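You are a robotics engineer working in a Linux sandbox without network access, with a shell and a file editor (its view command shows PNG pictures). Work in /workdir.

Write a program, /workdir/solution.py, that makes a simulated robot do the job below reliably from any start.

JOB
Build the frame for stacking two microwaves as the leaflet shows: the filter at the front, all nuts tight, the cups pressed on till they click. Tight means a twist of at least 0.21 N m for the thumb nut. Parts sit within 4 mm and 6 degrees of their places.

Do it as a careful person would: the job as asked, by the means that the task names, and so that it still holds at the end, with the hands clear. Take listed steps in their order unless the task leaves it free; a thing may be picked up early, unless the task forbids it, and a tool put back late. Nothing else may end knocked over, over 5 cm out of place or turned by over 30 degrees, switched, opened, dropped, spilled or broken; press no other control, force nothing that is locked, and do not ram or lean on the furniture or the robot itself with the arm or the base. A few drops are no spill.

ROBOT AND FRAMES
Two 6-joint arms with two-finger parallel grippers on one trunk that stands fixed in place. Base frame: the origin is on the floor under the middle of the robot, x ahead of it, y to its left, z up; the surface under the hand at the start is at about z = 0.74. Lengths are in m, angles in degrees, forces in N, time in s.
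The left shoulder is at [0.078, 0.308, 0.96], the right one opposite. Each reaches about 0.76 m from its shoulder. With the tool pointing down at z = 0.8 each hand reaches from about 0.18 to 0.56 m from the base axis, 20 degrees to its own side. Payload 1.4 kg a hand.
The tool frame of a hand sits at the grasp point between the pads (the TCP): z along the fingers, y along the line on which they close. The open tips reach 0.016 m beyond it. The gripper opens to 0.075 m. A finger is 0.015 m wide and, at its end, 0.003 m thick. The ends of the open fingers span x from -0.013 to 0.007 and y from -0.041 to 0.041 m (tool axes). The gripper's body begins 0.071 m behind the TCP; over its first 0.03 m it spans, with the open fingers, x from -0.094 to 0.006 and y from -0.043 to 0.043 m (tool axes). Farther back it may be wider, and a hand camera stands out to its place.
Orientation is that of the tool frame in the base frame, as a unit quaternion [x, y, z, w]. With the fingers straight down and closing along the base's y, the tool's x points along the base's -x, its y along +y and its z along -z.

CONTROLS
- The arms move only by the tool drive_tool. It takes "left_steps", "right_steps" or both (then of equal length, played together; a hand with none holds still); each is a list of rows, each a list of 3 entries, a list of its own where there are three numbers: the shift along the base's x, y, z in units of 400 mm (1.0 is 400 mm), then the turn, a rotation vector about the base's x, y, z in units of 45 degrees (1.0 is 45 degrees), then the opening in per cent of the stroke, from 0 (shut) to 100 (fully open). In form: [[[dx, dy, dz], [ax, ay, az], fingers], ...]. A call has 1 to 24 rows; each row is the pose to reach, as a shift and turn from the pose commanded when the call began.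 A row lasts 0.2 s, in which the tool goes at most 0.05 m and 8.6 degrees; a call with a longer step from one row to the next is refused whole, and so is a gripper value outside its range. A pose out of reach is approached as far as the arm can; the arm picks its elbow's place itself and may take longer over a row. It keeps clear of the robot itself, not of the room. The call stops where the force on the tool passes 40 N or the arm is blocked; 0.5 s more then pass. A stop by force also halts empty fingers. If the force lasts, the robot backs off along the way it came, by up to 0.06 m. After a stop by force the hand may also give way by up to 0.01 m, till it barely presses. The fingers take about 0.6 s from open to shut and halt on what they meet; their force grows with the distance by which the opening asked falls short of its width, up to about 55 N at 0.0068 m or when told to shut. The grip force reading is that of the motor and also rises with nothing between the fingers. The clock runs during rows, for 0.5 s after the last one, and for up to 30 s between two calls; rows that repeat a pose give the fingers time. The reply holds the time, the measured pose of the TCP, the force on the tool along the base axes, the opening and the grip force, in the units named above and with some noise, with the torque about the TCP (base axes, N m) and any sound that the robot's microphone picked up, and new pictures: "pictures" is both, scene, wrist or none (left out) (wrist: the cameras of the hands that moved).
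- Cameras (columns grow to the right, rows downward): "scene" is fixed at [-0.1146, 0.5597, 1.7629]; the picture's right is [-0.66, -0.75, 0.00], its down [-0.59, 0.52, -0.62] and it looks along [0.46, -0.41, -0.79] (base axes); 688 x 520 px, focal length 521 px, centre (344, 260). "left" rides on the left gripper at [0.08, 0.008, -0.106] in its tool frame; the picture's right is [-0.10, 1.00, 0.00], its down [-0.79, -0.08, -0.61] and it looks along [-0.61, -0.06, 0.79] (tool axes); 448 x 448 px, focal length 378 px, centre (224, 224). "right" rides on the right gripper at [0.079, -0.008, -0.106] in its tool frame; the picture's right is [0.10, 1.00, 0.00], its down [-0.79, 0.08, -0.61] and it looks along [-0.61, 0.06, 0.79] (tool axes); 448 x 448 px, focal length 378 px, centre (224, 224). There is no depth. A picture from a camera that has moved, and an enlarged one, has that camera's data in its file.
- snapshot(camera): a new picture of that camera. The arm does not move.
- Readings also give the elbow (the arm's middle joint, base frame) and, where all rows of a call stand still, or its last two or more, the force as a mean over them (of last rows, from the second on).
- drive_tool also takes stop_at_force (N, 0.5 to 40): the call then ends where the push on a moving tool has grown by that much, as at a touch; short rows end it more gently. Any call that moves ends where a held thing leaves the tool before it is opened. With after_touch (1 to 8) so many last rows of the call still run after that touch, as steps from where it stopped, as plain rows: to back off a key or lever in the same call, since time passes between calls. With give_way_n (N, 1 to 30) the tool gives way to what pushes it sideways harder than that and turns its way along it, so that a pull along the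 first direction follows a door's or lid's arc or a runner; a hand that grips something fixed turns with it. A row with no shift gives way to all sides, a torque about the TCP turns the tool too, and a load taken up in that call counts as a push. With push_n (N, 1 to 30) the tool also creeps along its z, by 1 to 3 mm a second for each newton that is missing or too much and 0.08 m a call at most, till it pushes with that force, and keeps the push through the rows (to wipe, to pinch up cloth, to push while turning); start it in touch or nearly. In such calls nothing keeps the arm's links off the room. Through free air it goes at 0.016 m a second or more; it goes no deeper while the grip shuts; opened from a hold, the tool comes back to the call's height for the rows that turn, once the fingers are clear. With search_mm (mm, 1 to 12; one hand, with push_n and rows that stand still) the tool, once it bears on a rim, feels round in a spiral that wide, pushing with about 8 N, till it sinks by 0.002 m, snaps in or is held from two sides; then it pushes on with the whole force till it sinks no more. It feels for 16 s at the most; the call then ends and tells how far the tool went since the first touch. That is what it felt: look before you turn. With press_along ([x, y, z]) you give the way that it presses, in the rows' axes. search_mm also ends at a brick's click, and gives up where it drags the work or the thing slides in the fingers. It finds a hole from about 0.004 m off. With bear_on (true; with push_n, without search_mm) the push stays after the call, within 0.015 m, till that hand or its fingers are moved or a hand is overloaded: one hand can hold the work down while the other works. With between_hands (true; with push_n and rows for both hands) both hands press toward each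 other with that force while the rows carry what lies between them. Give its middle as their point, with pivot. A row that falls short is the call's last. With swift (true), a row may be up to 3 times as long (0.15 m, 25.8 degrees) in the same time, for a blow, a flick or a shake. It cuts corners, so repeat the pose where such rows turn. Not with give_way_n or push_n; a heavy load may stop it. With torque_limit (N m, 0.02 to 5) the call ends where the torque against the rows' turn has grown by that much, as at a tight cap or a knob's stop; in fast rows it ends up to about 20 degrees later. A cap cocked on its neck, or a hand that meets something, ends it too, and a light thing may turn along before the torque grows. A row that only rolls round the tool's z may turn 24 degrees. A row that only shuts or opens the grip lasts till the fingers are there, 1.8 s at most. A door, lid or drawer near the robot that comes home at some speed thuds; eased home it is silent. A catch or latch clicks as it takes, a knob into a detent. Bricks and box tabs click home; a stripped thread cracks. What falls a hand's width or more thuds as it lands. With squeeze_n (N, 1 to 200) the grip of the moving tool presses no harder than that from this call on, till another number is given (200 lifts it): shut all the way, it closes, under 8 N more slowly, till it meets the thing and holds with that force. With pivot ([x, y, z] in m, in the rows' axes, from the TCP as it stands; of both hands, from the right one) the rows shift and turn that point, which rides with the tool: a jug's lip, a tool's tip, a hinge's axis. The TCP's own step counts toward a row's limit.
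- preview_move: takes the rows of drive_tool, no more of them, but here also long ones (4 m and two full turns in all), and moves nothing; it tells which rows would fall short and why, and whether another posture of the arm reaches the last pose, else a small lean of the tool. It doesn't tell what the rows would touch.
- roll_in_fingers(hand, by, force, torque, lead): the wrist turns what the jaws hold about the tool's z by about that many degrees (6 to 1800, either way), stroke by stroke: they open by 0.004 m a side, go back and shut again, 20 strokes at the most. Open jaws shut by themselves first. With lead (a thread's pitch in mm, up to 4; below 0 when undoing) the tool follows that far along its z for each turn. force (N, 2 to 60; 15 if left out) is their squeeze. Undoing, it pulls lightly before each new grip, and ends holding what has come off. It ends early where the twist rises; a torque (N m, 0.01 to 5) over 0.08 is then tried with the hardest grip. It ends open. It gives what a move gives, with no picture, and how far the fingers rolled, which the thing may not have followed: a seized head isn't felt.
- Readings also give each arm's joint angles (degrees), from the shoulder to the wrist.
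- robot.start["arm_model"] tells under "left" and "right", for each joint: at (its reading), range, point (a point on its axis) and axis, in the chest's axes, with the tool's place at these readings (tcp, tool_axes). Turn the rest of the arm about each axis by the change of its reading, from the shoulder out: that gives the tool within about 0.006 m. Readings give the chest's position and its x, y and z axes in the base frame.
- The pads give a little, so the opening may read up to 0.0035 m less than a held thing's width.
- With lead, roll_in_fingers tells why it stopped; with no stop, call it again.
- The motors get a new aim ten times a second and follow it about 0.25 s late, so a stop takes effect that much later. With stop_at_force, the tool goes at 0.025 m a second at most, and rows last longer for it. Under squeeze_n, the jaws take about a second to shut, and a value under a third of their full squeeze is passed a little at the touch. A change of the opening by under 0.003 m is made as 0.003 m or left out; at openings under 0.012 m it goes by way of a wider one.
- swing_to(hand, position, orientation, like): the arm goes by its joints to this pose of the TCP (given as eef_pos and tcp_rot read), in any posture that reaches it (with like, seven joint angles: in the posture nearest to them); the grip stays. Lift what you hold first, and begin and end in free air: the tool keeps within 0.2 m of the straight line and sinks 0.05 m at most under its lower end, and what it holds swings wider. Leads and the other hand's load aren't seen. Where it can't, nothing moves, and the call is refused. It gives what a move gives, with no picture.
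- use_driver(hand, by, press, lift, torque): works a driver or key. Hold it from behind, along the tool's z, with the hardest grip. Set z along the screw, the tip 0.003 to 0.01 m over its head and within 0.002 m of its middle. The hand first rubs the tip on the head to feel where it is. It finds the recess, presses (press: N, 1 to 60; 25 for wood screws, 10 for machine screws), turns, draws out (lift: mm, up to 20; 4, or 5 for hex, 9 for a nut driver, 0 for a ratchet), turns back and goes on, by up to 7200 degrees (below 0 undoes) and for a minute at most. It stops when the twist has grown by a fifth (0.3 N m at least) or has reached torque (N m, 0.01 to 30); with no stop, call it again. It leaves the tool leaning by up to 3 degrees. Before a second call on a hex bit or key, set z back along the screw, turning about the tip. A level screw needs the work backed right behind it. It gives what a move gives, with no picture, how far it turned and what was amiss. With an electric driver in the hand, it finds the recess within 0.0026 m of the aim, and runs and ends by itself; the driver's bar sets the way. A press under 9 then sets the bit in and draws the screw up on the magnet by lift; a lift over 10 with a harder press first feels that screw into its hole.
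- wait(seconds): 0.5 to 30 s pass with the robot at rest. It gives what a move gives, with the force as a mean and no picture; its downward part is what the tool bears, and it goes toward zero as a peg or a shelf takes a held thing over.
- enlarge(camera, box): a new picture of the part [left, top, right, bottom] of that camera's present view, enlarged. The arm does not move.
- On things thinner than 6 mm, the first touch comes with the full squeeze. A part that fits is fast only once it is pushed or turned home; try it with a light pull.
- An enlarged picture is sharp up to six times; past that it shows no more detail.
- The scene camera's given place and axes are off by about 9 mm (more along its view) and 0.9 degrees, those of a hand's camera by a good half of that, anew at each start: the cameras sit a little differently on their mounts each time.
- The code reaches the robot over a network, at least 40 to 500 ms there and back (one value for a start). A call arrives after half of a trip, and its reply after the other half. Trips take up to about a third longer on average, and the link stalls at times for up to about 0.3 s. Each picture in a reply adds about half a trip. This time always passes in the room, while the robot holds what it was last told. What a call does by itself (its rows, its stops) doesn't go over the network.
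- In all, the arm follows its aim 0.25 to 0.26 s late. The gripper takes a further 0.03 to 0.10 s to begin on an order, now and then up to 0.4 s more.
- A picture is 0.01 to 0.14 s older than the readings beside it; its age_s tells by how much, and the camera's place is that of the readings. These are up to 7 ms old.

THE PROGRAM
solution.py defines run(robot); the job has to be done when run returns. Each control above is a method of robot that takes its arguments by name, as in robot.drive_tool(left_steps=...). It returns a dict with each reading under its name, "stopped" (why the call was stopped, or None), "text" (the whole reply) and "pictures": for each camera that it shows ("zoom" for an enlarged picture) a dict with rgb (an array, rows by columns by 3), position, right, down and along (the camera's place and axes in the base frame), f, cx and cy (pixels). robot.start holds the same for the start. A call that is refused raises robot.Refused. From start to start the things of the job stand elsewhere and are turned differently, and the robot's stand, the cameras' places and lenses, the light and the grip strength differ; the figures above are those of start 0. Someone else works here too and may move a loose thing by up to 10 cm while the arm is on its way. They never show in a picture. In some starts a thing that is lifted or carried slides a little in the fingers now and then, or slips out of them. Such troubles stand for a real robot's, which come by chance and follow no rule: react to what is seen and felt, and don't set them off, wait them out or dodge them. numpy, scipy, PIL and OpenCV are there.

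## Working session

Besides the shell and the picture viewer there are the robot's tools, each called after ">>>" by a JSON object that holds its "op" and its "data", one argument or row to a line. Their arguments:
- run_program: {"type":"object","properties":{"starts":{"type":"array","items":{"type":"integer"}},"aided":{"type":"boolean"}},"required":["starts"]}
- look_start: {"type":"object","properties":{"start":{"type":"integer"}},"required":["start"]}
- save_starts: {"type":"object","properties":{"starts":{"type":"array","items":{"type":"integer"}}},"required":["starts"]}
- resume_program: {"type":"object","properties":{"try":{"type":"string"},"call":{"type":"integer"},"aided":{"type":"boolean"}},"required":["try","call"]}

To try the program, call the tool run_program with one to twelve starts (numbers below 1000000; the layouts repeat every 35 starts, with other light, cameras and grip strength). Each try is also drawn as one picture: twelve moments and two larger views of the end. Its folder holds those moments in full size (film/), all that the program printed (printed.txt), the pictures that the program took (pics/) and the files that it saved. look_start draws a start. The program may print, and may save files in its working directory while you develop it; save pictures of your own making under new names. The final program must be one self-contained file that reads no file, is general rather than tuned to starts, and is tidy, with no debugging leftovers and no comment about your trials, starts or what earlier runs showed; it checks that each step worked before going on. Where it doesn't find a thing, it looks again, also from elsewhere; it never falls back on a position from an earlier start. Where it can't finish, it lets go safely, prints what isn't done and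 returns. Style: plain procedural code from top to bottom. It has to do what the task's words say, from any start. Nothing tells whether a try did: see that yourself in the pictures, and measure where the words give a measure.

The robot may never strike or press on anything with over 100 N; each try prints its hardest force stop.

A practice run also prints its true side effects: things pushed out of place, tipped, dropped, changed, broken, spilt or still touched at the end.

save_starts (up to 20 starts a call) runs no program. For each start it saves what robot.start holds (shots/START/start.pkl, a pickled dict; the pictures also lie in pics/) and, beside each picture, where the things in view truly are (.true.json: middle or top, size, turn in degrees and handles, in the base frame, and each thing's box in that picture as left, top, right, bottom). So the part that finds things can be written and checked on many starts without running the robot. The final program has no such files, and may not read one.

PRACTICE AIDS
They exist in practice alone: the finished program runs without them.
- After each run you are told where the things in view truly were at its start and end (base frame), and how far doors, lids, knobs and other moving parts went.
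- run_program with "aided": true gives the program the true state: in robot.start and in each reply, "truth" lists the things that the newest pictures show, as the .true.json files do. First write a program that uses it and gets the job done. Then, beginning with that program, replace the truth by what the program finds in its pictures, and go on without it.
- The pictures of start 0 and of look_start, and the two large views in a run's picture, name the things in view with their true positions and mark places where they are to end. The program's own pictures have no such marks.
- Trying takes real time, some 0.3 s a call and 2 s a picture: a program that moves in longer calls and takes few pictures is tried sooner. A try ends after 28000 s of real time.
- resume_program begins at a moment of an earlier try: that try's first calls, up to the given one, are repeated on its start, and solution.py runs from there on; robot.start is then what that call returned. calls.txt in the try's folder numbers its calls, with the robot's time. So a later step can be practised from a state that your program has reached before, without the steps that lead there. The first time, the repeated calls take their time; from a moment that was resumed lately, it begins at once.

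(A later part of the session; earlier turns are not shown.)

```bash
cd /workdir && cat src/10_geometry.py src/20_shapes.py
```

```text
"""Builds the stacking frame for two microwaves with two soft arms.

One Kalman filter holds the errors of both arms and cameras and the pose of
every part. Edge models of the parts, fitted to the pictures, feed it.
Lengths are in metres, joint angles in degrees, poses are 4 x 4 matrices.
"""
import math

import cv2
import numpy as np
from scipy.ndimage import gaussian_filter1d
from scipy.spatial import ConvexHull
from scipy.spatial.transform import Rotation

MM = 0.001
DEG = math.pi / 180
TABLE = 0.74
SIDE = {'left': 1, 'right': -1}
OTHER = {'left': 'right', 'right': 'left'}
RANDOM = np.random.default_rng(1)


# ---------------------------------------------------------------- poses

def shift(x=0.0, y=0.0, z=0.0):
    pose = np.eye(4)
    pose[:3, 3] = x, y, z
    return pose


def turn(axis, degrees):
    i, j = (axis + 1) % 3, (axis + 2) % 3
    pose = np.eye(4)
    pose[i, i] = pose[j, j] = math.cos(degrees * DEG)
    pose[j, i] = math.sin(degrees * DEG)
    pose[i, j] = -pose[j, i]
    return pose


def twist(six):
    """The pose that a shift and a rotation vector stand for."""
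    pose = shift(*six[:3])
    pose[:3, :3] = cv2.Rodrigues(np.array(six[3:], float))[0]
    return pose


def untwist(pose):
    return np.r_[pose[:3, 3], Rotation.from_matrix(pose[:3, :3]).as_rotvec()]


def inverse(pose):
    back = np.eye(4)
    back[:3, :3] = pose[:3, :3].T
    back[:3, 3] = -pose[:3, :3].T @ pose[:3, 3]
    return back


def adjoint(pose):
    """Carries a small twist from a pose's own axes into its parent's."""
    out = np.zeros((6, 6))
    out[:3, :3] = out[3:, 3:] = pose[:3, :3]
    out[:3, 3:] = np.cross(pose[:3, 3], pose[:3, :3].T).T
    return out


def moved(pose, points):
    return np.asarray(points, float) @ pose[:3, :3].T + pose[:3, 3]


def between(a, b, share):
    step = untwist(inverse(a) @ b)
    return a @ twist(step * share)


def angle_between(a, b):
    cosine = (np.sum(a[:3, :3] * b[:3, :3]) - 1) / 2
    return math.acos(min(1.0, max(-1.0, cosine))) / DEG


def spread(x, y, z, about_x, about_y, about_z):
    """A covariance from deviations in millimetres and degrees."""
    return np.diag(np.array([x * MM, y * MM, z * MM,
                             about_x * DEG, about_y * DEG, about_z * DEG]) ** 2)


DOWN = turn(1, 180)


def pointing(yaw=0.0, tilt=0.0, side=0.0):
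    """The tool turned by yaw, its fingers tilted forward and sideways from straight down."""
    return turn(2, yaw) @ turn(0, side) @ turn(1, -tilt) @ DOWN


# ---------------------------------------------------------------- arm kinematics

LOW = np.array([-148.0, -88, 19, -88, 2, -118])
HIGH = np.array([173.0, 118, 175, 88, 178, 118])
USABLE_LOW = LOW + (0, 0, 16, 0, 0, 0)  # the elbow does not really straighten as far as it reads
JOINT_AXIS = (2, 1, 1, 1, 0, 2)
FLANGE = shift(-0.044, 0, -0.1663) @ DOWN


def arm_frames(hand, q):
    """The frame behind each of the six joints, then the tool's."""
    s = SIDE[hand]
    frames = [shift(0.06, 0.3 * s, 0.96) @ turn(2, -s * q[0])]
    frames.append(frames[-1] @ shift(0.02) @ turn(1, q[1]))
    frames.append(frames[-1] @ shift(z=0.264) @ turn(1, q[2] - 90))
    frames.append(frames[-1] @ shift(0.245, 0, 0.06) @ turn(1, q[3] - 90))
    frames.append(frames[-1] @ shift(z=-0.074) @ turn(0, s * (q[4] - 90)))
    frames.append(frames[-1] @ turn(2, s * q[5]))
    frames.append(frames[-1] @ FLANGE)
    return np.array(frames)


def joint_twists(hand, frames):
    """One column for each joint: the twist about the origin for a radian of it."""
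    s = SIDE[hand]
    axes = frames[range(6), :3, JOINT_AXIS] * np.array([-s, 1, 1, 1, s, s])[:, None]
    return np.c_[np.cross(frames[:6, :3, 3], axes), axes].T


def arm_joints(hand, tool):
    """The joint angles for a tool pose, or None out of reach."""
    s = SIDE[hand]
    wrist = tool[:3, 3] - 0.044 * tool[:3, 0] - 0.1663 * tool[:3, 2] - [0.06, 0.3 * s, 0.96]
    swing = math.atan2(wrist[1], wrist[0]) / DEG
    local = turn(2, -swing) @ tool
    pitch = math.atan2(local[0, 2], -local[2, 2])
    side = math.asin(min(1.0, max(-1.0, local[1, 2]))) / DEG
    out = math.hypot(wrist[0], wrist[1]) - 0.02 - 0.074 * math.sin(pitch)
    up = wrist[2] + 0.074 * math.cos(pitch)
    upper, fore = 0.264, math.hypot(0.245, 0.06)
    cosine = (out ** 2 + up ** 2 - upper ** 2 - fore ** 2) / (2 * upper * fore)
    if abs(cosine) > 1:
        return None
    bend = math.acos(cosine)
    shoulder = math.atan2(out, up) - math.atan2(fore * math.sin(bend), upper + fore * cosine)
    elbow = bend + math.atan2(0.06, 0.245)
    rest = turn(0, -side) @ turn(1, pitch / DEG) @ local @ DOWN
    return np.array([-s * swing, shoulder / DEG, elbow / DEG, 180 - (pitch + shoulder + elbow) / DEG,
                     90 + s * side, s * math.atan2(rest[1, 0], rest[0, 0]) / DEG])


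def weight_torques(hand, q, load=None):
    """What the arm's weight, and a load (mass, place in the tool frame), do to each joint."""
    frames = arm_frames(hand, q)
    at = frames[:, :3, 3]
    masses = [(1, 1.3, (at[1] + at[2]) / 2), (2, 0.9, (at[2] + at[3]) / 2),
              (3, 0.45, (at[3] + at[4]) / 2), (4, 0.35, at[4]),
              (5, 0.8, moved(frames[6], (-0.044, 0, -0.1)))]
    if load:
        masses.append((5, load[0], moved(frames[6], load[1])))
    wrenches = np.zeros((6, 6))
    for last, mass, place in masses:
        wrenches[:last + 1] += 9.81 * mass * np.array([0, 0, -1, -place[1], place[0], 0])
    return np.sum(wrenches * joint_twists(hand, frames).T, axis=1)


# ---------------------------------------------------------------- shapes, in millimetres

def block(x, y, z):
    return np.array([(a, b, c) for a in x for b in y for c in z], float)


def ring(x, y, z, radius, count=48):
    angles = np.linspace(0, 2 * math.pi, count + 1)
    return np.c_[x + radius * np.cos(angles), y + radius * np.sin(angles), np.full(count + 1, z)]


def drum(x, y, z, radius):
    return np.vstack([ring(x, y, end, radius, 12)[:-1] for end in z])


def outline(corners):
    return [np.array([a, b], float) for a, b in zip(corners, list(corners[1:]) + [corners[0]])]


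def rectangle(x, y, z):
    return outline([(x[0], y[0], z), (x[1], y[0], z), (x[1], y[1], z), (x[0], y[1], z)])


def uprights(corners, z):
    return [np.array([(x, y, z[0]), (x, y, z[1])], float) for x, y in corners]


def block_edges(x, y, z):
    return rectangle(x, y, z[0]) + rectangle(x, y, z[1]) + uprights([(a, b) for a in x for b in y], z)


def hull_planes(points):
    """Rows (normal, offset) that are negative inside the points' hull, in metres."""
    return np.unique(np.round(ConvexHull(np.asarray(points) * MM).equations, 6), axis=0)


def filling(corners, step):
    """Balls (x, y, z, radius) that roughly fill the box round some corners, in metres."""
    low, high = corners.min(axis=0), corners.max(axis=0)
    radius = min((high - low).min() / 2, step / 2)
    axes = [np.linspace(a + radius, b - radius, int(math.ceil((b - a - 2 * radius) / step)) + 1)
            for a, b in zip(low, high)]
    return np.array([(*centre, radius) for centre in block(*axes)]) * MM


def shape(solids, edges=(), rounds=(), mass=0.0):
    """Convex solids for hiding and touching, sampled edges, and upright cylinders for their outlines."""
    points, tangents, groups = [np.zeros((0, 3))], [np.zeros((0, 3))], []
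    for group, line in enumerate(edges):
        for a, b in zip(line[:-1], line[1:]):
            length = np.linalg.norm(b - a)
            count = int(math.ceil(length / (0.7 if length < 60 else 1.5)))
            points.append(a + (b - a) * (np.arange(count)[:, None] + 0.5) / count)
            tangents.append(np.tile((b - a) / length, (count, 1)))
            groups += [group] * count
    corners = np.vstack(solids)
    return dict(points=np.vstack(points) * MM, tangents=np.vstack(tangents), groups=np.array(groups, int),
                rounds=np.array(rounds, float) * MM, solids=[hull_planes(solid) for solid in solids],
                corners=corners * MM, size=np.ptp(corners, axis=0).max() * MM, mass=mass,
                balls=np.vstack([filling(solid, 12) for solid in solids]))


STUDS = [(x, y) for x in (-130, 130) for y in (-230, 230)]


def plate_shape():
    solids = [block((-160, 160), (-260, 260), (0, 3))]
    edges = rectangle((-159.7, 159.7), (-259.7, 259.7), 2.7) + rectangle((-110, -70), (-70, 70), 3.4)
    for x, y in STUDS:
        boss = (x - 9.5, x + 9.5), (y - 9.5, y + 9.5), (3, 11)
        solids += [block(*boss), drum(x, y, (3, 83), 4)]
        edges += [ring(x, y, 82.8, 3.45, 16)]
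    return shape(solids, edges, [(x, y, 14, 81, 3.9) for x, y in STUDS])


def pillar_shape():
    edges = []
    for quarter in range(4):
        face = []
        for z in (-25, 25):
            face += [np.array(pair, float) for pair in (
                [(20, -20, z), (20, -3.3, z)], [(20, 3.3, z), (20, 20, z)], [(10.55, -10.55, z), (10.55, 10.55, z)])]
        face += uprights([(20, 20)], (-25, 25)) + uprights([(20, -2.25), (20, 2.25)], (-21, 21))
        edges += [moved(turn(2, 90 * quarter), line) for line in face]
    return shape([block((-20, 20), (-20, 20), (-25, 25))], edges, mass=0.05)


def panel_shape(length, mass, slots=()):
    sides = (-length / 2, length / 2), (-1.5, 1.5), (-24, 24)
    edges = block_edges(*sides)
    for x in slots:
        for y in sides[1]:
            edges += outline([(x - 4, y, -14.75), (x + 4, y, -14.75), (x + 4, y, 14.75), (x - 4, y, 14.75)])
    return shape([block(*sides)], edges, mass=mass)


def rail_shape():
    sides = (-205, 232.5), (-22.5, 22.5), (-5, 5)
    edges = block_edges(*sides) + rectangle((213.25, 220.25), (-10.75, 10.75), 5)
    edges += [ring(x, 0, 5, 4.95, 24) for x in (-130, 130)] + [ring(x, 0, 12, 4.0, 24) for x in (-180, 180)]
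    return shape([block(*sides)] + [drum(x, 0, (5, 12), 4.5) for x in (-180, 180)], edges, mass=0.45)


def nut_shape():
    edges = [ring(0, 0, 7.25, 14), ring(0, 0, 7.25, 4.35), ring(0, 0, -2.75, 14.2), ring(0, 0, -7.25, 8),
             ring(0, 0, -7.25, 4.35)]
    return shape([drum(0, 0, (-2.75, 7.25), 14.3), drum(0, 0, (-7.25, -2.75), 8)], edges,
                 [(0, 0, -2.5, 7, 14.4)], mass=0.02)


def cup_shape():
    edges = [ring(0, 0, -9, 20), ring(0, 0, 9, 20), ring(0, 0, 9, 17.45)]
    return shape([drum(0, 0, (-9, 9), 20)], edges, [(0, 0, -9, 9, 20)], mass=0.02)


def stop_shape():
    body, tongue = ((-7, 7), (-18, 18), (-15.5, 24.5)), ((-2.75, 2.75), (-9.5, 9.5), (-24.5, -15.5))
    rounded = (-6.6, 6.6), (-17.6, 17.6), (-15.1, 24.1)
    return shape([block(*rounded), block(*tongue)], block_edges(*rounded) + block_edges(*tongue), mass=0.02)


PANELS = ('short vent', 'long vent', 'filter')
SHAPE = {
    'plate': plate_shape(), 'pillar': pillar_shape(), 'rail': rail_shape(), 'filter': panel_shape(430, 0.07),
    'short vent': panel_shape(230, 0.15, range(-80, 81, 20)), 'long vent': panel_shape(430, 0.28, range(-180, 181, 20)),
    'nut': nut_shape(), 'cup': cup_shape(), 'stop': stop_shape(),
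}

# A finger's cross-sections in the tool frame: z, x from, x to, thickness.
FINGER = np.array([(16, -7, 5, 3), (0, -20, 5, 6), (-22, -40, 4, 11), (-38, -60, 3, 19), (-57, -97, 2, 27)], float)
FINGER_SOLIDS = {s: [hull_planes(np.vstack([block((a, b), (0, s * thick), (z,)) for z, a, b, thick in FINGER[i:i + 2]]))
                     for i in range(len(FINGER) - 1)] for s in (1, -1)}
TOOL_BLOCKS = [block((-97, 2), (-46, 46), (-85, -57)), block((-75, -13), (-31, 31), (-200, -85)),
               block((-142, -75), (-31, 31), (-215, -140)), block((70, 101), (-20, 20), (-135, -106)),
               block((-15, 75), (-16, 16), (-160, -128))]
LINK_BLOCKS = {1: block((-40, 40), (-45, 45), (-35, 300)), 2: block((-35, 280), (-42, 42), (-30, 98)),
               3: block((-35, 35), (-35, 35), (-100, 30))}
ROBOT_BLOCKS = [block((-400, 158), (-425, 425), (798, 848)), block((-60, 60), (-80, 80), (848, 1400))] + [
    block((10, 115), (y - 50, y + 50), (848, 1000)) for y in (-300, 300)]


def finger_balls():
    balls = []
    for z in (14.5, 10, 5, 0, -6, -13, -21, -30, -40, -50):
        a, b, thick = (np.interp(-z, -FINGER[:, 0], FINGER[:, i]) for i in (1, 2, 3))
        for x in np.linspace(a + thick / 2, b - thick / 2, int((b - a) / max(thick, 5)) + 1):
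            balls.append((x, thick / 2, z, thick / 2))
    return np.array(balls) * MM


FINGER_BALLS = finger_balls()
TOOL_BALLS = np.vstack([filling(corners, 26) for corners in TOOL_BLOCKS]) + (0, 0, 0, 0.004)
LINK_BALLS = {link: filling(corners, 80) for link, corners in LINK_BLOCKS.items()}
TOOL_SOLIDS = [hull_planes(corners) for corners in TOOL_BLOCKS]
LINK_SOLIDS = {link: hull_planes(corners) for link, corners in LINK_BLOCKS.items()}
ROBOT_SOLIDS = [hull_planes(corners) for corners in ROBOT_BLOCKS]
TABLE_SOLID = hull_planes(block((100, 1200), (-1000, 1000), (600, 740)))
LEAFLET_SOLID = hull_planes(np.vstack([block((290, 500), (-330, 330), (0,)), block((400, 500), (-330, 330), (320,))]))


def placed(planes, pose, grow=0.0):
    planes = planes @ inverse(pose)
    planes[:, 3] -= grow
    return planes


def arm_solids(hand, grow=0.0):
    frames = true_frames(hand, true_joints(hand))
    solids = [placed(planes, frames[link], grow) for link, planes in LINK_SOLIDS.items()]
    solids += [placed(planes, frames[6], grow) for planes in TOOL_SOLIDS]
    for s, pieces in FINGER_SOLIDS.items():
        solids += [placed(planes, frames[6] @ shift(y=s * ARM[hand]['opening'] / 2), grow) for planes in pieces]
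    return solids


def body_solids(name, grow=0.0):
    pose = where(name)
    return [placed(planes, pose, grow) for planes in SHAPE[BODY[name]['kind']]['solids']]


def things():
    return [name for name, body in BODY.items() if body['kind']]


def bundle(solids):
    """All planes in one array, with the row at which each solid begins."""
    return np.vstack(solids), np.cumsum([0] + [len(planes) for planes in solids[:-1]])
```

```bash
cd /workdir && cat src/60_survey.py src/70_grasps.py
```

```text
# ---------------------------------------------------------------- finding the plate and calibrating

PARK = np.array([-35.0, -15, 95, 75, 90, 0])
# Point of the plate, distance, yaw, tilt and sideways tilt of the left hand's views of it.
PLATE_VIEWS = [((-0.09, 0.03), 0.36, -50, -10, 0), ((-0.1, 0.17), 0.27, -10, -20, 0), ((-0.1, 0.15), 0.3, -100, -15, 0),
               ((0.1, 0.18), 0.3, -50, 0, 0), ((0.12, 0.2), 0.28, 15, 15, 0), ((0.1, 0.2), 0.3, -10, 0, 25),
               ((-0.09, 0.17), 0.27, 45, -10, 0), ((0.0, 0.15), 0.33, -20, 0, -25), ((-0.1, -0.12), 0.33, -75, 20, 0)]


def park(robot, hand):
    if travel(true_joints(hand), PARK) > 0.05:
        go(robot, hand, PARK)


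def label_in(view):
    """The plate's pose in the room as its red label gives it, or None."""
    mask = cv2.morphologyEx(np.uint8(colour_mask(view, 'red')), cv2.MORPH_CLOSE, np.ones((9, 9), np.uint8))
    for contour in cv2.findContours(mask, cv2.RETR_EXTERNAL, cv2.CHAIN_APPROX_NONE)[0]:
        points = on_level(view, contour[:, 0] + 0.5, TABLE + 3 * MM)
        (x, y), (narrow, wide), angle = cv2.minAreaRect(np.float32(points[:, :2]))
        if narrow > wide:
            narrow, wide, angle = wide, narrow, angle + 90
        if 0.03 < narrow < 0.055 and 0.115 < wide < 0.17:
            return shift(x, y, TABLE) @ turn(2, (angle + 90) % 180 - 90) @ shift(0.09)
    return None


def calibrate(robot):
    """Finds the plate, and the errors of both arms and cameras from views of it."""
    put_body('plate', 'plate', None, shift(0.43, 0, TABLE), spread(80, 80, 0.01, 0.001, 0.001, 10))
    prior = (FILTER['cov'].copy(), {name: body['pose'] for name, body in BODY.items()},
             {hand: arm['terms'].copy() for hand, arm in ARM.items()})
    sightings = []

    def note(hand, fit):
        sightings.append((hand, {key: ARM[hand][key] for key in POSTURE}, fit))
        adjust(prior, sightings)

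    for hand, s in SIDE.items():
        park(robot, OTHER[hand])
        for x, y in ((0.34, 0), (0.3, 0.12), (0.3, -0.12), (0.42, 0.1), (0.42, -0.1)):
            target = moved(where('plate'), (-0.09, 0, 0)) if sightings else (x, y, TABLE)
            view = look(robot, hand, target, 0.36, -50 * s, -10)
            pose = view and label_in(view)
            if pose is not None:
                label = adjoint(shift(-0.09))
                note(hand, dict(pose=inverse(where(view['camera'])) @ pose, pull=np.zeros(6),
                                information=np.linalg.inv(label @ spread(4, 4, 15, 30, 30, 2.5) @ label.T)))
                break
        if not sightings:
            raise Setback('the plate is not to be seen')
        seen = 0
        for number, ((x, y), distance, yaw, tilt, side) in enumerate(PLATE_VIEWS * 2):
            if number:
                view = look(robot, hand, moved(where('plate'), (x, s * y, 0.01)), distance, s * yaw, tilt, s * side)
            fit = view and match(view, 'plate')
            dbg_sight(view, 'plate', fit, fit and fit['support'] > 0.78)  #dbg
            if fit and fit['support'] > 0.78:
                note(hand, fit)
                seen += 1
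            if seen >= 7 and number >= len(PLATE_VIEWS) - 1:
                break
        if seen < 4:
            raise Setback('the %s hand cannot make out the plate' % hand)


# ---------------------------------------------------------------- looking over the table

# Point beside the plate, yaw and tilt of the left hand's views of its side of the table.
TABLE_VIEWS = [((-0.2, 0.38), 25, -20), ((-0.2, 0.62), 40, -20), ((0.02, 0.62), 30, -20), ((0.0, 0.4), 80, 0),
               ((0.22, 0.52), 15, -10), ((0.22, 0.28), 0, -10), ((0.22, 0.1), -15, 0), ((-0.22, 0.1), -100, -10)]
# Where to begin the search for a long part: its place beside the plate, and the reach of the search.
LONG_PARTS = {'rail': (shift(0, 0.32), (0.22, 0.08, 25)), 'short vent': (shift(0, 0.075), (0.08, 0.02, 6)),
              'long vent': (shift(0.23) @ turn(2, 90), (0.2, 0.08, 25)),
              'filter': (shift(-0.22) @ turn(2, 90), (0.2, 0.08, 25))}


def views_of_table(robot, hand, scatter=0.0):
    """Pictures of one side of the table, one after the other, from places that scatter by so much."""
    s = SIDE[hand]
    park(robot, OTHER[hand])
    for (x, y), yaw, tilt in TABLE_VIEWS:
        dx, dy, more_yaw = RANDOM.normal(0, (1, 1, 400)) * scatter
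        view = look(robot, hand, moved(where('plate'), (x + dx, s * y + dy, 0)), 0.42, s * yaw + more_yaw, tilt)
        if view:
            review(view)
            yield view


def enter_long(evidence, kind, near, reach, rests):
    """Enters the long part of this kind that the evidence shows near a place; gives its name or None."""
    near = shift(near[0, 3], near[1, 3], TABLE) @ turn(2, math.atan2(near[1, 0], near[0, 0]) / DEG)
    score, pose = max((long_guess(evidence, kind, rest, near, reach) for rest in rests), key=lambda guess: guess[0])
    dbg_log('long', kind, score, None if pose is None else pose[:3, 3])  #dbg
    if score < 0.08:
        return None
    name = new_name(kind)
    put_body(name, kind, None, pose, spread(6, 3, 3, 2, 0.7, 1))
    return name


def survey(robot):
    """Finds the parts that lie round the plate."""
    evidence = [evidence_in(view) for hand in ('right', 'left') for view in views_of_table(robot, hand)]
    for s in (1, -1):
        place, reach = LONG_PARTS['rail']
        rail = enter_long(evidence, 'rail', where('plate') @ shift(y=s * place[1, 3]), reach, RESTS['rail'][:1])
        if rail:
            place, reach = LONG_PARTS['short vent']
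            enter_long(evidence, 'short vent', where(rail) @ shift(y=s * place[1, 3]), reach, PANEL_RESTS[:1])
    for kind in ('long vent', 'filter'):
        place, reach = LONG_PARTS[kind]
        enter_long(evidence, kind, where('plate') @ place, reach, PANEL_RESTS[:1])


def look_from_shoulder(robot, hand, point, distance, name=None, more_yaw=0.0):
    """A picture of a point from the side on which the hand's shoulder lies."""
    x, y = point[0] - 0.06, point[1] - 0.3 * SIDE[hand]
    tilt = float(np.clip((math.hypot(x, y) - 0.5) * 100, -20, 20))
    return look(robot, hand, point, distance, math.atan2(y, x) / DEG + more_yaw, tilt, name=name)


def search_long(robot, kind, near, reach):
    """Looks for a long part round a place from several sides; gives its name or None."""
    evidence = []
    for hand in SIDE:
        if SIDE[hand] * near[1, 3] > -0.2:
            park(robot, OTHER[hand])
            for along, more_yaw in ((-0.3, -30), (0.3, 30), (0, 0)):
                point = moved(near, (along * SHAPE[kind]['size'], 0, 0))
                view = look_from_shoulder(robot, hand, (*point[:2], TABLE), 0.42, more_yaw=more_yaw)
                if view:
                    evidence.append(evidence_in(view))
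    return enter_long(evidence, kind, near, reach, RESTS[kind])


# ---------------------------------------------------------------- choosing grasps

def grasps_of(kind, aims, yaws, bites, step=7.5, play=14):
    """Grasps that aim at some points (x, z) of a part, as (cost, width, opening, tool pose)."""
    form, grasps = SHAPE[kind], []
    for x, z in aims:
        for yaw, tilt, _ in block(yaws, np.arange(-180, 180, step), (0,)):
            aim = shift(x * MM, 0, z * MM) @ pointing(yaw, tilt)
            planes = placed(form['solids'][0], inverse(aim))
            entry = min(offset / normal for normal, offset in planes[:, 2:] if normal < -1e-6)
            width = np.ptp(moved(inverse(aim), form['corners'])[:, 1])
            cost = abs(x) / 60 + (0 if kind in ('nut', 'cup') else abs((yaw + 45) % 90 - 45) / 5)
            grasps += [(cost + 0.1 * rank ** 2, width, width + play * MM, aim @ shift(z=bite * MM - entry - FINGERTIP))
                       for rank, bite in enumerate(bites)]
    return grasps


FINGERTIP = 0.016
ROUND, SQUARE, OBLONG = range(0, 360, 15), range(0, 360, 90), (0, 180)
# For each kind: the usual grasps, then those kept for parts that are hard to get at.
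GRASPS = {
    'pillar': [grasps_of('pillar', [(0, 0)], ROUND, (30, 22, 15, 10)),
               grasps_of('pillar', [(0, 9), (0, 16)], ROUND, (22, 15, 10), 4)],
    'nut': [grasps_of('nut', [(0, 2)], ROUND, (12, 9, 7)), grasps_of('nut', [(0, 4)], ROUND, (16, 12, 8), 4, 10)],
    'cup': [grasps_of('cup', [(0, 0)], ROUND, (14, 12, 10)), grasps_of('cup', [(0, 4)], ROUND, (22, 16, 11), 4, 10)],
    'stop': [grasps_of('stop', [(0, 13)], ROUND, (20, 15, 11, 8)),
             grasps_of('stop', [(0, 2), (0, 16), (0, 19)], ROUND, (15, 11, 8), 4)],
    'rail': [grasps_of('rail', [(13, 0)], OBLONG, (17, 12, 9))],
    **{kind: [grasps_of(kind, [(0, 14)], OBLONG, (22, 17), play=27)] for kind in PANELS},
}
GRASPS['filter'].append(grasps_of('filter', [(x, 14) for x in range(-160, 161, 40)], OBLONG, (13,), play=15))
SQUEEZE = {'pillar': 30, 'nut': 20, 'cup': 4, 'stop': 25, 'rail': 55, **dict.fromkeys(PANELS, 55)}
# The turns that leave a part as it is.
TWINS = {kind: [turn(2, yaw) for yaw in yaws] for kind, yaws in dict(
    pillar=SQUARE, nut=ROUND, cup=ROUND, stop=OBLONG, rail=(0,), **dict.fromkeys(PANELS, OBLONG)).items()}
TWINS['pillar'] += [twin @ turn(0, 180) for twin in TWINS['pillar']]
# How high a part is lifted over its place before it goes down.
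RISE = {'pillar': 0.095, 'rail': 0.055, 'nut': 0.04, 'cup': 0.035, 'stop': 0.035, **dict.fromkeys(PANELS, 0.075)}


def standoff(tool):
    """The pose from which a grasp is looked at and approached."""
    return shift(z=0.02) @ tool @ shift(z=-0.045)


def leanings(kind, pose, most, level):
    """A pose with the cost nil, and for a panel those that it can be leant into about some level, with their costs."""
    hinge = shift(z=level)
    leans = range(-most, most + 1, 3) if kind in PANELS and abs(pose[2, 2]) > 0.7 else (0,)
    return [(abs(lean) / 4, pose @ hinge @ turn(0, lean) @ inverse(hinge)) for lean in leans]


def effort(hand, tool, rise, slack=0.0):
    """How awkward it is for an arm to hold this pose and to rise from it."""
    steepness = math.acos(min(1.0, max(-1.0, -tool[2, 2]))) / DEG
    room = joint_room(hand, solve(hand, tool)) + 3 * slack if steepness < 75 else 0
    if room > 3.5:
        room = min(room, joint_room(hand, solve(hand, shift(z=rise) @ tool)) + 3 * slack)
    return (steepness / 40) ** 2 + (6 / room) ** 2 if room > 3.5 else math.inf


def best_pose(hand, choices, grasp, opening, scene, rise, limit=math.inf, slack=0.0):
    """Of some (cost, pose) of a part, the cheapest that the hand can hold it in; (limit, None) if none is under the limit."""
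    best, balls = (limit, None), tool_balls(opening) - (0, 0, 0, 2 * MM * slack)
    rated = [(cost + effort(hand, pose @ grasp, rise, slack), pose) for cost, pose in choices if cost < limit]
    for cost, pose in sorted(rated, key=lambda entry: entry[0]):
        if cost >= best[0] - 0.05:
            break
        room = math.inf
        for tool in (pose @ grasp, shift(z=rise) @ pose @ grasp, standoff(pose @ grasp)):
            if room > MM:
                q = solve(hand, tool)
                room = min(room, clearance(hand, q, scene, balls)) if joint_room(hand, q) > 0 else 0
        if room > MM and cost + (2.5 * MM / room) ** 2 < best[0]:
            best = cost + (2.5 * MM / room) ** 2, pose
    return best


def goal_choices(name, place):
    """The poses in which a part may go to its place on the plate; a long one is best not swung round."""
    kind = BODY[name]['kind']
    twins = [where('plate') @ place @ twin for twin in TWINS[kind]]
    return [(cost + angle_between(twin, where(name)) / (20 if kind in PANELS else 900), pose)
            for twin in twins for cost, pose in leanings(kind, twin, 15, -0.022)]


def relay_choices(name, place):
    """Poses in which a small part may be put down on the plate to be taken anew, the more like its place the better."""
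    kind, side = BODY[name]['kind'], np.sign(place[1, 3])
    choices = []
    for number, rest in enumerate(RESTS[kind][:{'stop': 3, 'pillar': 2}.get(kind, 1)]):
        for yaw in range(0, 360, 30):
            for twin in TWINS[kind][:8 if number and kind == 'pillar' else 2]:
                turned = turn(2, yaw) @ rest @ twin
                if number:
                    cost = 6 + (turned[0, 2] - 0.5 * side * turned[1, 2] if kind == 'stop' else -abs(turned[0, 2]))
                else:
                    cost = min(angle_between(turned, other) for other in TWINS[kind]) / 45
                choices += [(cost + more, where('plate') @ shift(x, side * y, 3 * MM) @ turned)
                            for more, x, y in ((0, 0.03, 0.08), (0.5, 0.0, -0.08), (0.3, -0.02, 0.13))]
    return [(cost, pose) for cost, pose in choices
            if all(other == name or np.linalg.norm((where(other) - pose)[:2, 3]) > 0.06 for other in things() if other != 'plate')]


def choose_grasp(name, hands, ends, coming=()):
    """The hand, its pose, the part's pose and width in it and the opening, for the best grasp that also serves one of the ends."""
    kind, pose = BODY[name]['kind'], where(name)
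    floor = np.clip(moved(pose, SHAPE[kind]['corners'])[:, 2].min() - TABLE, 0, 0.008)
    starts, best = leanings(kind, pose, 48, 0.014), (math.inf, None)
    for tier, hand in [(tier, hand) for tier in range(len(GRASPS[kind])) for hand in hands]:
        if tier and best[0] < 8:
            break
        scene = bundle(fixtures(hand, [name], floor) + list(coming))
        grasps = [(tier + cost + angle_between(pose @ grasp, where(hand)) / 300, width, opening, grasp)
                  for cost, width, opening, grasp in GRASPS[kind][tier] if (pose @ grasp)[2, 2] < -0.2]
        least = [cost + min(more + effort(hand, start @ grasp, 0.05) for more, start in starts) for cost, *_, grasp in grasps]
        for index in np.argsort(least):
            cost, width, opening, grasp = grasps[index]
            if least[index] >= best[0]:
                break
            first, start = best_pose(hand, starts, grasp, opening, scene, 0.05, best[0] - cost)
            if start is not None:
                last, end = best_pose(hand, ends, grasp, width + 0.008, scene, RISE[kind], best[0] - cost - first)
                if end is not None:
                    best = cost + first + last, (hand, start @ grasp, inverse(grasp), width, opening)
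    dbg_log('grasp', name, len(ends), '%.1f' % best[0], best[1] and (best[1][0], 'steep %.0f' % (math.acos(-best[1][1][2, 2]) / DEG), round(best[1][3] / MM), 'lean %.0f' % angle_between(best[1][1] @ best[1][2], pose), (best[1][2][:3, 3] / MM).round(), solve(best[1][0], best[1][1]).round()))  #dbg
    return best[1]
```

```bash
cd /workdir && cat src/30_filter.py src/45_discover.py
```

```text
# ---------------------------------------------------------------- the filter

SIZE = 248
BODY = {}    # name: kind, parent, pose in the parent's frame, columns in the filter
ARM = {}     # hand: readings, command, error terms, what it holds
FILTER = {}  # covariance, free columns
ARM_TERMS = np.r_[[0.0] * 6, 0.045, 0.1, 0.3, 0.9, 0.16, -0.1, 0.56, [0.0] * 6]
ARM_TERMS_SPREAD = np.r_[[2.5] * 6, 0.03, 0.06, 0.25, 0.4, 0.08, 0.08, 0.15, [0.04] * 6]
POSTURE = ('q', 'rounding', 'swung')
WANDER = np.array([0.03, 0.03, 0.04, 0.05, 0.05, 0.07])


def put_body(name, kind, parent, pose, cov):
    """Enters a body, or enters it anew, knowing nothing of it but this."""
    columns = BODY[name]['columns'] if name in BODY else FILTER['free'].pop()
    BODY[name] = dict(kind=kind, parent=parent, pose=pose, columns=columns)
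    FILTER['cov'][columns] = FILTER['cov'][:, columns] = 0
    FILTER['cov'][columns, columns] = cov


def forget(name):
    FILTER['free'].append(BODY.pop(name)['columns'])


def loosen(name, cov):
    columns = BODY[name]['columns']
    FILTER['cov'][columns, columns] += cov


def weight_of(hand):
    held = ARM[hand]['held']
    return held and (SHAPE[BODY[held]['kind']]['mass'] * ARM[hand]['share'], BODY[held]['pose'][:3, 3])


def error_terms(hand, q):
    """How zero offsets, flex, backlash, the shortfall of a stretched arm and wander add to the joint readings."""
    torques, each = weight_torques(hand, q, weight_of(hand)), np.eye(6)
    backlash = np.c_[each[3] * math.tanh(torques[3] / 0.3), each[0] * ARM[hand]['swung']]
    shortfall = np.array([0, -0.488, 1, -0.512, 0, 0]) / math.tan(np.clip(q[2] - 13.8, 17, 90) * DEG) ** 2
    return np.c_[each, np.diag(torques)[:, 1:5], backlash, shortfall, each]


def joint_errors(hand, q):
    return error_terms(hand, q) @ ARM[hand]['terms']


def true_joints(hand):
    return ARM[hand]['q'] + joint_errors(hand, ARM[hand]['q'])


def true_frames(hand, q):
    return BODY[hand + ' base']['pose'] @ arm_frames(hand, q)


def locate(name):
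    """A body's or hand's pose in the room, and its twist's derivative by the filter's state."""
    if name is None:
        return np.eye(4), np.zeros((6, SIZE))
    if name in SIDE:
        arm = ARM[name]
        terms = error_terms(name, arm['q'])
        frames = true_frames(name, arm['q'] + terms @ arm['terms'])
        slope = locate(name + ' base')[1]
        slope[:, arm['columns']] = joint_twists(name, frames) @ terms * DEG
        return frames[6] @ arm['rounding'], slope
    pose, slope = locate(BODY[name]['parent'])
    pose = pose @ BODY[name]['pose']
    slope[:, BODY[name]['columns']] = adjoint(pose)
    return pose, slope


def where(name):
    if name is None or name in SIDE:
        return locate(name)[0]
    return where(BODY[name]['parent']) @ BODY[name]['pose']


def relative(name, frame):
    """A body's pose in another's frame, with the derivative of its twist in its own axes."""
    pose, slope = locate(name)
    base, base_slope = locate(frame)
    return inverse(base) @ pose, adjoint(inverse(pose)) @ (slope - base_slope)


def doubt(name, frame):
    slope = relative(name, frame)[1]
    return slope @ FILTER['cov'] @ slope.T


def correct(change):
    for body in BODY.values():
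        body['pose'] = body['pose'] @ twist(change[body['columns']])
    for arm in ARM.values():
        arm['terms'] = arm['terms'] + change[arm['columns']]


def fuse(name, frame, measured, information, pull=0.0):
    """Takes in a measured pose of one body in another's frame."""
    pose, slope = relative(name, frame)
    cross = FILTER['cov'] @ slope.T
    gain = cross @ np.linalg.inv(np.eye(6) + 1.002 * information @ slope @ cross)
    cov = FILTER['cov'] - gain @ information @ cross.T
    FILTER['cov'] = (cov + cov.T) / 2
    correct(gain @ (pull + information @ untwist(inverse(pose) @ measured)))


def adjust(prior, sightings):
    """Solves for the state from a prior (covariance, poses, arm terms) and all plate sightings at once."""
    cov, poses, terms = prior
    now = {hand: {key: arm[key] for key in POSTURE} for hand, arm in ARM.items()}
    for _ in range(3):
        normal, gradient, back = np.zeros((SIZE, SIZE)), np.zeros(SIZE), np.zeros(SIZE)
        for name, pose in poses.items():
            back[BODY[name]['columns']] = untwist(inverse(BODY[name]['pose']) @ pose)
        for hand, arm in ARM.items():
            back[arm['columns']] = terms[hand] - arm['terms']
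        for hand, posture, fit in sightings:
            ARM[hand].update(posture)
            pose, slope = relative('plate', hand + ' camera')
            wander = slope[:, ARM[hand]['columns']][:, -6:] * WANDER
            slope[:, ARM[hand]['columns']][:, -6:] = 0
            blur = np.linalg.inv(np.eye(6) + fit['information'] @ wander @ wander.T)
            normal += slope.T @ blur @ fit['information'] @ slope
            gradient += slope.T @ blur @ (fit['pull'] + fit['information'] @ untwist(inverse(pose) @ fit['pose']))
        blend = np.linalg.inv(np.eye(SIZE) + cov @ normal)
        correct(blend @ (cov @ gradient + back))
    FILTER['cov'] = (blend @ cov + cov @ blend.T) / 2
    for hand, posture in now.items():
        ARM[hand].update(posture)


def assume(name, frame, pose, cov):
    """Takes in that a body has about this pose in another's frame."""
    fuse(name, frame, pose, np.linalg.inv(cov))


def attach(name, parent):
    """Lets a body ride with another from now on."""
    pose, slope = relative(name, parent)
    step = np.eye(SIZE)
    step[BODY[name]['columns']] = slope
    FILTER['cov'] = step @ FILTER['cov'] @ step.T
    BODY[name].update(parent=parent, pose=pose)


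def take_readings(reply):
    """Notes where the arms are; their wander is forgotten as the joints move on."""
    for hand, arm in ARM.items():
        q = np.array(reply[hand + '_joint angles'], float)[[0, 1, 3, 4, 5, 6]]
        read = shift(*reply[hand + '_eef_pos'])
        read[:3, :3] = Rotation.from_quat(reply[hand + '_tcp_rot']).as_matrix()
        travel = q - arm.get('q', q)
        keep = np.exp(-np.linalg.norm(travel) / 40 - 0.05 * (np.abs(travel).max() > 0.15))
        wander = slice(arm['columns'].stop - 6, arm['columns'].stop)
        FILTER['cov'][wander] *= keep
        FILTER['cov'][:, wander] *= keep
        FILTER['cov'][wander, wander] += np.diag(WANDER ** 2 * (1 - keep ** 2))
        arm['terms'][-6:] *= keep
        arm.update(q=q, read=read, rounding=inverse(arm_frames(hand, q)[6]) @ read,
                   swung=float(np.clip(arm['swung'] + travel[0] / 0.14, -1, 1)),
                   opening=reply[hand + '_opening'], squeeze=reply[hand + '_gripper_force'],
                   force=np.array(reply[hand + '_contact_force'], float), twist=reply[hand + '_wrist_torque'][2])


def camera_pose(picture):
    pose = shift(*picture['position'])
    axes = np.array([picture['right'], picture['down'], picture['along']], float).T
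    pose[:3, :3] = Rotation.from_matrix(axes).as_matrix()
    return pose


def start_filter(start):
    for table in (BODY, ARM, FILTER):
        table.clear()
    count = len(ARM_TERMS)
    FILTER.update(cov=np.zeros((SIZE, SIZE)), free=[slice(i - 6, i) for i in range(SIZE, 2 * count, -6)])
    for hand, columns in zip(SIDE, (slice(0, count), slice(count, 2 * count))):
        FILTER['cov'][columns, columns] = np.diag(ARM_TERMS_SPREAD ** 2)
        ARM[hand] = dict(columns=columns, terms=ARM_TERMS.copy(), held=None, share=1.0, swung=0.0, grip=100.0)
        foot = shift(0.06, 0.3 * SIDE[hand], 0.96)
        to_foot = adjoint(foot)
        put_body(hand + ' base', None, None, foot @ turn(1, -0.9) @ inverse(foot),
                 to_foot @ spread(3, 3, 5, 0.5, 0.4, 0.3) @ to_foot.T)
    take_readings(start)
    for hand, arm in ARM.items():
        mount = inverse(arm['read']) @ camera_pose(start['pictures'][hand])
        put_body(hand + ' camera', None, hand, mount, spread(3, 3, 7, 0.6, 0.6, 0.6))
        arm.update(command=arm['read'], synced=False, margin=0.008)


# ---------------------------------------------------------------- finding the small parts by their colour

COLOUR = {'pillar': 'blue', 'nut': 'orange', 'cup': 'black', 'stop': 'red'}
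# The ways in which each kind can rest on a level top, the usual one first.
PANEL_RESTS = [shift(z=0.032), shift(z=0.0015) @ turn(0, 90)]
RESTS = {
    'pillar': [shift(z=0.025), shift(z=0.02) @ turn(0, 90)],
    'nut': [shift(z=0.00725), shift(z=0.00725) @ turn(0, 180), shift(z=0.0145) @ turn(0, 90)],
    'cup': [shift(z=0.009), shift(z=0.02) @ turn(0, 90)],
    'stop': [shift(z=0.0245), shift(z=0.007) @ turn(1, 90), shift(z=0.018) @ turn(0, 90), shift(z=0.0245) @ turn(0, 180)],
    'rail': [shift(z=0.025), shift(z=0.005)], 'short vent': PANEL_RESTS, 'long vent': PANEL_RESTS, 'filter': PANEL_RESTS,
}
COMPASS = ring(0, 0, 0, 1, 16)[:-1, :2]


def new_name(kind):
    return next('%s %d' % (kind, number) for number in range(1, 99) if '%s %d' % (kind, number) not in BODY)


def carried(poses, points):
    """The points as each of several poses places them."""
    return points @ poses[:, :3, :3].transpose(0, 2, 1) + poses[:, None, :3, 3]


def outlines(view, kind, poses):
    """For poses in the camera's frame: the pixel of the part's middle, and the steps from it to its outline."""
    pixels = project(view, carried(poses, SHAPE[kind]['corners']))
    rims = np.take_along_axis(pixels, np.argmax(pixels @ COMPASS.T, axis=1)[:, :, None], axis=1)
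    middles = project(view, poses[:, None, :3, 3])
    return middles, np.concatenate([rims, (rims + np.roll(rims, 1, axis=1)) / 2], axis=1) - middles


def sample(image, pixels):
    return cv2.remap(image, np.float32(pixels - 0.5), None, cv2.INTER_LINEAR, borderMode=cv2.BORDER_REPLICATE)


def colour_share(view, name, pose, rings=(0.45, 0.8)):
    """How much of a part at this pose in the room shows its colour, and how much of it is in sight."""
    kind, camera = BODY[name]['kind'], where(view['camera'])
    local = inverse(camera) @ pose
    middles, steps = outlines(view, kind, local[None])
    pixels = np.concatenate([middles + steps * share for share in rings], axis=1)
    points = np.c_[(pixels[0] - view['centre']) / view['f'], np.ones(pixels.shape[1])] * local[2, 3]
    seen = in_picture(view, points) & in_sight(view, moved(camera, points), name)
    return sample(colour_mask(view, COLOUR[kind]), pixels)[0][seen].sum() / max(seen.sum(), 1), seen.mean()


def rest_guesses(view, kind, pixels):
    """For each way of resting, the pose on the table whose outline best fits the colour round some pixels."""
    mask = cv2.GaussianBlur(colour_mask(view, COLOUR[kind]), (0, 0), 1.5)
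    back, level, guesses = inverse(where(view['camera'])), TABLE + 0.004, []
    for rest in RESTS[kind]:
        places = on_level(view, pixels[RANDOM.integers(len(pixels), size=300)], level + rest[2, 3])
        tries = np.c_[places[:, :2], RANDOM.normal((level, 0, 0, 0), (0, 0.02, 0.02, 9), (300, 4))]
        for scatter in (1, 0.6, 0.35, 0.2):
            poses = np.tile(np.eye(4), (len(tries), 1, 1))
            poses[:, :3, :3] = Rotation.from_euler('ZYX', tries[:, :2:-1]).as_matrix()
            poses[:, :3, 3] = tries[:, :3]
            middles, steps = outlines(view, kind, back @ poses @ rest)
            scores = sum(weight * sample(mask, middles + steps * share).mean(axis=1)
                         for share, weight in ((0.5, 0.3), (0.88, 0.7), (1.14, -0.6)))
            scores -= np.sum((tries[:, 3:5] / 0.9) ** 2, axis=1) + ((tries[:, 2] - level) / 0.05) ** 2
            order = np.argsort(-scores)
            tries = np.repeat(tries[order[:10]], 15, axis=0)
            tries[np.arange(150) % 15 > 0] += RANDOM.normal(0, (0.004, 0.004, 0.003, 0.1, 0.1, 0.3), (140, 6)) * scatter
        guesses.append((scores[order[0]] + 0.08 * (not guesses), poses[order[0]] @ rest))
    return sorted(guesses, key=lambda guess: -guess[0])


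def enter_part(view, kind, pixels):
    """Fits a new part of this kind round some pixels, and enters it if it is borne out."""
    name, guesses, fits = new_name(kind), rest_guesses(view, kind, pixels), []
    for score, pose in guesses:
        if score > max(0.8 if kind == 'cup' else 0.55, guesses[0][0] - 0.2):
            put_body(name, kind, None, pose, spread(5, 5, 5, 8, 8, 8))
            fit = match(view, name, [pose], spread(1.5, 1.5, 1.5, 5, 5, 5))
            if fit:
                fits.append((fit['support'] + score, pose, fit))
    if fits:
        _, pose, fit = max(fits, key=lambda entry: entry[0])
        put_body(name, kind, None, pose, spread(5, 5, 5, 8, 8, 8))
        pose = where(view['camera']) @ fit['pose']
        share, seen = colour_share(view, name, pose)
        beside = colour_share(view, name, pose, (1.2, 1.35))[0]
        found = fit['support'] > 0.6 and share > 0.8 and seen > 0.7 and beside < (0.25 if kind == 'cup' else 0.45)
        dbg_sight(view, name, dict(fit, note='new %s share %.2f seen %.2f beside %.2f' % (['%.2f' % g[0] for g in guesses], share, seen, beside)), found)  #dbg
        if found:
            fuse(name, view['camera'], fit['pose'], fit['information'], fit['pull'])
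            return
    if name in BODY:
        forget(name)


def loose(kind):
    return [name for name, body in BODY.items() if body['kind'] == kind and body['parent'] is None]


def review(view, kinds=COLOUR):
    """Brings the loose small parts up to date: measures them, forgets those that are gone, enters new ones."""
    eye = where(view['camera'])[:3, 3]
    for kind in kinds:
        for name in loose(kind):
            if colour_share(view, name, where(name))[1] > 0.6:
                sight(view, name, support=0.45)
                if colour_share(view, name, where(name))[0] < 0.7:
                    forget(name)
        pixels = np.argwhere(colour_mask(view, COLOUR[kind])[2::4, 2::4])[:, ::-1] * 4 + 2.5
        points = on_level(view, pixels, TABLE + 0.012)
        keep = (np.abs(points - (0.47, 0, TABLE)) < (0.37, 0.85, 1)).all(axis=1) & (np.linalg.norm(points - eye, axis=1) < 0.6)
        if kind == 'stop':
            keep &= (np.abs(moved(inverse(where('plate')), points)[:, :2] - (-0.09, 0)) > (0.036, 0.086)).any(axis=1)
        for _ in range(6):
            keep[keep] = in_sight(view, points[keep])
            if keep.sum() < 8 or not FILTER['free']:
                break
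            gaps = np.linalg.norm(points[keep][::keep.sum() // 200 + 1, None] - points, axis=2)
            near = gaps[np.argmax((keep & (gaps < 0.015)).sum(axis=1) - 0.3 * (keep & (gaps < 0.05)).sum(axis=1))]
            if (keep & (near < 0.02)).sum() >= 6:
                enter_part(view, kind, pixels[keep & (near < 0.02)])
            keep &= near > 0.025


# ---------------------------------------------------------------- finding the rails and panels by their edges

def evidence_in(view):
    """What a view tells for and against edges, by direction and pixel, with its straight lines and dark places."""
    grid = np.dstack(np.meshgrid(*map(np.arange, view['size']))) + np.float32(0.5)
    near = 1 / (1 + np.sum((edge_map(view) - grid) ** 2, axis=3, dtype=np.float32) / 6)
    coarse = grid[4::8, 4::8]
    clear = in_sight(view, on_level(view, coarse.reshape(-1, 2), TABLE + 0.04)).reshape(coarse.shape[:2])
    clear = cv2.erode(cv2.resize(np.float32(clear), view['size']), np.ones((7, 7)), borderValue=0)
    lines = cv2.HoughLinesP(view['contours'] * np.uint8(clear), 1, DEG / 2, 35, minLineLength=45, maxLineGap=4)
    return dict(edges=np.float16([(layer - cv2.blur(layer, (31, 31)) - 0.12) * clear for layer in near]),
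                dark=(colour_mask(view, 'black') - 0.5) * clear, pose=where(view['camera']),
                lines=[[on_level(view, ends.reshape(2, 2) + 0.5, level) for level in (0, 1e-3)]
                       for ends in (lines if lines is not None else ())],
                **{key: view[key] for key in ('f', 'centre', 'size')})


def long_scores(seen, kind, rest, poses):
    """How well one view's evidence bears out a long part at each of some places."""
    form = SHAPE[kind]
    heights = moved(rest, form['points'])[:, 2]
    odds = np.random.default_rng(0).random(len(heights)) * np.bincount(form['groups'])[form['groups']] ** 0.4
    pick = np.argsort(odds + 99 * (heights < heights.min() + MM / 2))[:200]
    local = inverse(seen['pose']) @ poses @ rest
    pixels = project(seen, carried(local, form['points'][pick]))
    steps = project(seen, carried(local, form['points'][pick] + form['tangents'][pick] * MM)) - pixels
    direction = np.round(np.arctan2(-steps[..., 0], steps[..., 1]) / math.pi * 12).astype(int) % 12
    column, row = np.moveaxis(np.clip(pixels, 0, seen['size'] - 1).astype(int), 2, 0)
    scores = seen['edges'][direction, row, column].mean(axis=1, dtype=float)
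    if kind == 'filter':
        inside = project(seen, carried(local, block(np.linspace(-0.21, 0.21, 30), (0,), (-0.005, 0.018))))
        column, row = np.moveaxis(np.clip(inside, 0, seen['size'] - 1).astype(int), 2, 0)
        scores += 0.4 * seen['dark'][row, column].mean(axis=1)
    return scores


def long_guess(evidence, kind, rest, near, reach):
    """The best place for a long part within a reach (along, across, degrees) of a place, with its score."""
    corners = moved(rest, SHAPE[kind]['corners'][:8])
    offsets = block(np.arange(-0.6, 0.6, 0.008) * SHAPE[kind]['size'], np.unique(corners[:, 1]), (corners[:, 2].max(),))
    places = [np.zeros((0, 4, 4))]
    for seen in evidence:
        poses = [np.zeros((0, 4, 4))]
        for low, high in seen['lines']:
            a, b = low + (high - low) * (TABLE + offsets[0, 2]) / 1e-3
            for flip in (0, 180):
                line = shift(*(a + b) / 2) @ turn(2, math.atan2(b[1] - a[1], b[0] - a[0]) / DEG + flip)
                if angle_between(line, near) < reach[2]:
                    centres = moved(line, -offsets)
                    centres = centres[(np.abs(moved(inverse(near), centres)[:, :2]) < reach[:2]).all(axis=1)]
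                    poses.append(np.tile(line, (len(centres), 1, 1)))
                    poses[-1][:, :3, 3] = centres
        poses = np.concatenate(poses)
        places.append(poses[np.argsort(-long_scores(seen, kind, rest, poses))[:150]])
    places = np.concatenate(places)
    for scatter in (1, 0.7, 0.4, 0.3) if len(places) else ():
        scores = sum(long_scores(seen, kind, rest, places) for seen in evidence)
        best = places[np.argsort(-scores)[:20]]
        places = np.array([pose @ twist(RANDOM.normal(0, (0.003, 0.002, 0.001, 0, 0, 0.012)) * scatter * (i > 0))
                           for pose in best for i in range(15)])
    return (scores.max(), best[0] @ rest) if len(places) else (0.0, None)
```

```bash
cd /workdir && cat dev/tru.py | head -40; ls runs | tail -8; ls runs/038_start16; cat runs/038_start16/printed.txt | head -20; grep -n "stroke\|twist" runs/038_start16/log.txt | sed -n 1,26p | cut -c1-170
```

```text
import sys
exec(open('/workdir/dev/lib.py').read())
# tru.py run from to kind : estimate (after nothing fused) against truth, both in the plate's frame
run, a, b, kind = sys.argv[1], int(sys.argv[2]), int(sys.argv[3]), sys.argv[4]
for i in view_ids(run):
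    if a <= i <= b:
        v = load_view(run, i); tr = pickle.load(open('%s/v/%04d.pkl' % (rundir(run), i), 'rb')).get('truth') or []
        tr = tr['things'] if isinstance(tr, dict) else tr
        P = [t for t in tr if t['name'] == 'stacking plate']
        if P: TP = shift(*P[0]['centre'][:2], TABLE) @ turn(2, (P[0]['yaw'] + 45) % 90 - 45)
        for n in things():
            if n.startswith(kind) and (BODY[n]['parent'] in SIDE or n == kind) and 'TP' in globals():
                e = on_plate(n); c = [t for t in tr if t['name'] == TRUE_NAME[BODY[n]['kind']]]
                if not c: continue
                t = min(c, key=lambda t: np.linalg.norm(moved(inverse(TP), t['centre']) - e[:3, 3]))
                print(i, v['camera'][0], n, 'est', (e[:3, 3] / MM).round(1), 'yaw %.0f tilt %.0f' % (math.atan2(e[1, 0], e[0, 0]) / DEG, math.acos(abs(e[2, 2])) / DEG), 'true', (moved(inverse(TP), t['centre']) / MM).round(1), t['yaw'] - (P[0]['yaw'] + 45) % 90 + 45 if P else t['yaw'], t['tilt'])
034_start8
035_start7
036_start7
037_start16
038_start16
038_start3
038_start5
038_start7
calls.pkl
calls.txt
ck
film
film.png
log.txt
pics
printed.txt
solution.py
v
833:[770 1228s] strokes 15 23
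842:[777 1248s] stroke 0 8.5 [-0.4 -0.3 -0.6] 29.1 13.7 0.05 [-2.6 -0.5 -0.8]
843:[781 1264s] stroke 1 7.9 [1.3 0.2 0.7] 29.1 13.2 0.03 [-4.2 -0.2  1.1]
844:[785 1280s] stroke 2 7.4 [-0.6 -0.2  1.8] 28.8 11.9 0.04 [-1.  -1.2  1.4]
845:[789 1296s] stroke 3 6.8 [-0.9  0.  -1. ] 29.5 12.3 0.01 [-4.   0.2 -0.2]
852:[795 1314s] stroke 4 6.5 [-0.1  0.1 -0.5] 28.8 12.6 0.06 [-2.6 -1.   0.1]
853:[799 1330s] stroke 5 6.0 [ 1.1 -0.   0.8] 29.5 11.5 0.06 [-2.6 -0.7 -0.4]
854:[803 1347s] stroke 6 5.4 [-1.3  0.6 -0.1] 28.8 16.2 0.05 [-3.9 -0.5  0.6]
855:[807 1364s] stroke 7 4.8 [ 0.7 -0.   0.1] 29.5 10.9 0.04 [-3.  -2.1 -0.9]
862:[813 1383s] stroke 8 4.3 [-0.6 -0.5 -0.6] 28.8 15.1 0.03 [-3.2  0.1 -0.1]
863:[817 1399s] stroke 9 3.7 [-0.3 -0.2 -0.3] 29.5 11.9 0.09 [-0.8 -0.3  0.2]
864:[821 1416s] stroke 10 3.1 [ 0.5 -0.2  0.5] 28.8 12.9 0.06 [-4.3  0.1  0.3]
865:[825 1434s] stroke 11 2.5 [-0.4  0.6 -0.2] 29.5 13.5 0.03 [-3.   0.1  0.5]
872:[831 1452s] stroke 12 2.1 [ 1.  -0.1  0.3] 28.8 11.2 0.06 [-3.2 -0.1  0.9]
874:[835 1464s] stroke 13 1.5 [ 0.4  0.1 -0.3] 28.5 34.1 -0.12 [-1.9 -0.2 -0.6]
875:[839 1470s] twist [0.36, 0.32, 0.27] 28.5 33.4
914:[874 1520s] strokes 5 23
924:[882 1540s] stroke 0 7.5 [-1.1  1.2 -2.6] 29.5 14.2 0.07 [ 3.  -1.1 -0.3]
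925:[886 1558s] stroke 1 6.9 [-0.4  0.6  1.3] 28.8 11.3 0.06 [ 1.5 -0.6  1.6]
926:[890 1574s] stroke 2 6.3 [ 1.2 -0.1  0.4] 29.5 14.2 0.06 [ 1.9 -2.1  1. ]
927:[894 1591s] stroke 3 5.7 [-0.9 -0.3  0.5] 28.8 10.8 0.09 [2.8 0.4 0.4]
935:[900 1609s] stroke 4 5.4 [-0.3 -1.1 -0.3] 29.5 14.1 0.02 [ 1.6 -0.3  1.7]
936:[904 1626s] stroke 5 4.8 [-0.1  2.   0.4] 28.8 13.1 0.06 [ 0.2 -0.4  1.4]
937:[908 1641s] stroke 6 4.2 [ 0.2 -1.7  0.2] 29.5 14.5 0.02 [ 2.3 -0.1  1.9]
938:[912 1658s] stroke 7 3.6 [ 0.3 -0.6 -0. ] 28.8 12.0 0.08 [ 1.5 -0.1  1. ]
946:[918 1678s] stroke 8 3.2 [ 0.3  1.1 -0.7] 29.5 12.6 0.04 [ 2.3 -0.2  0.4]
```

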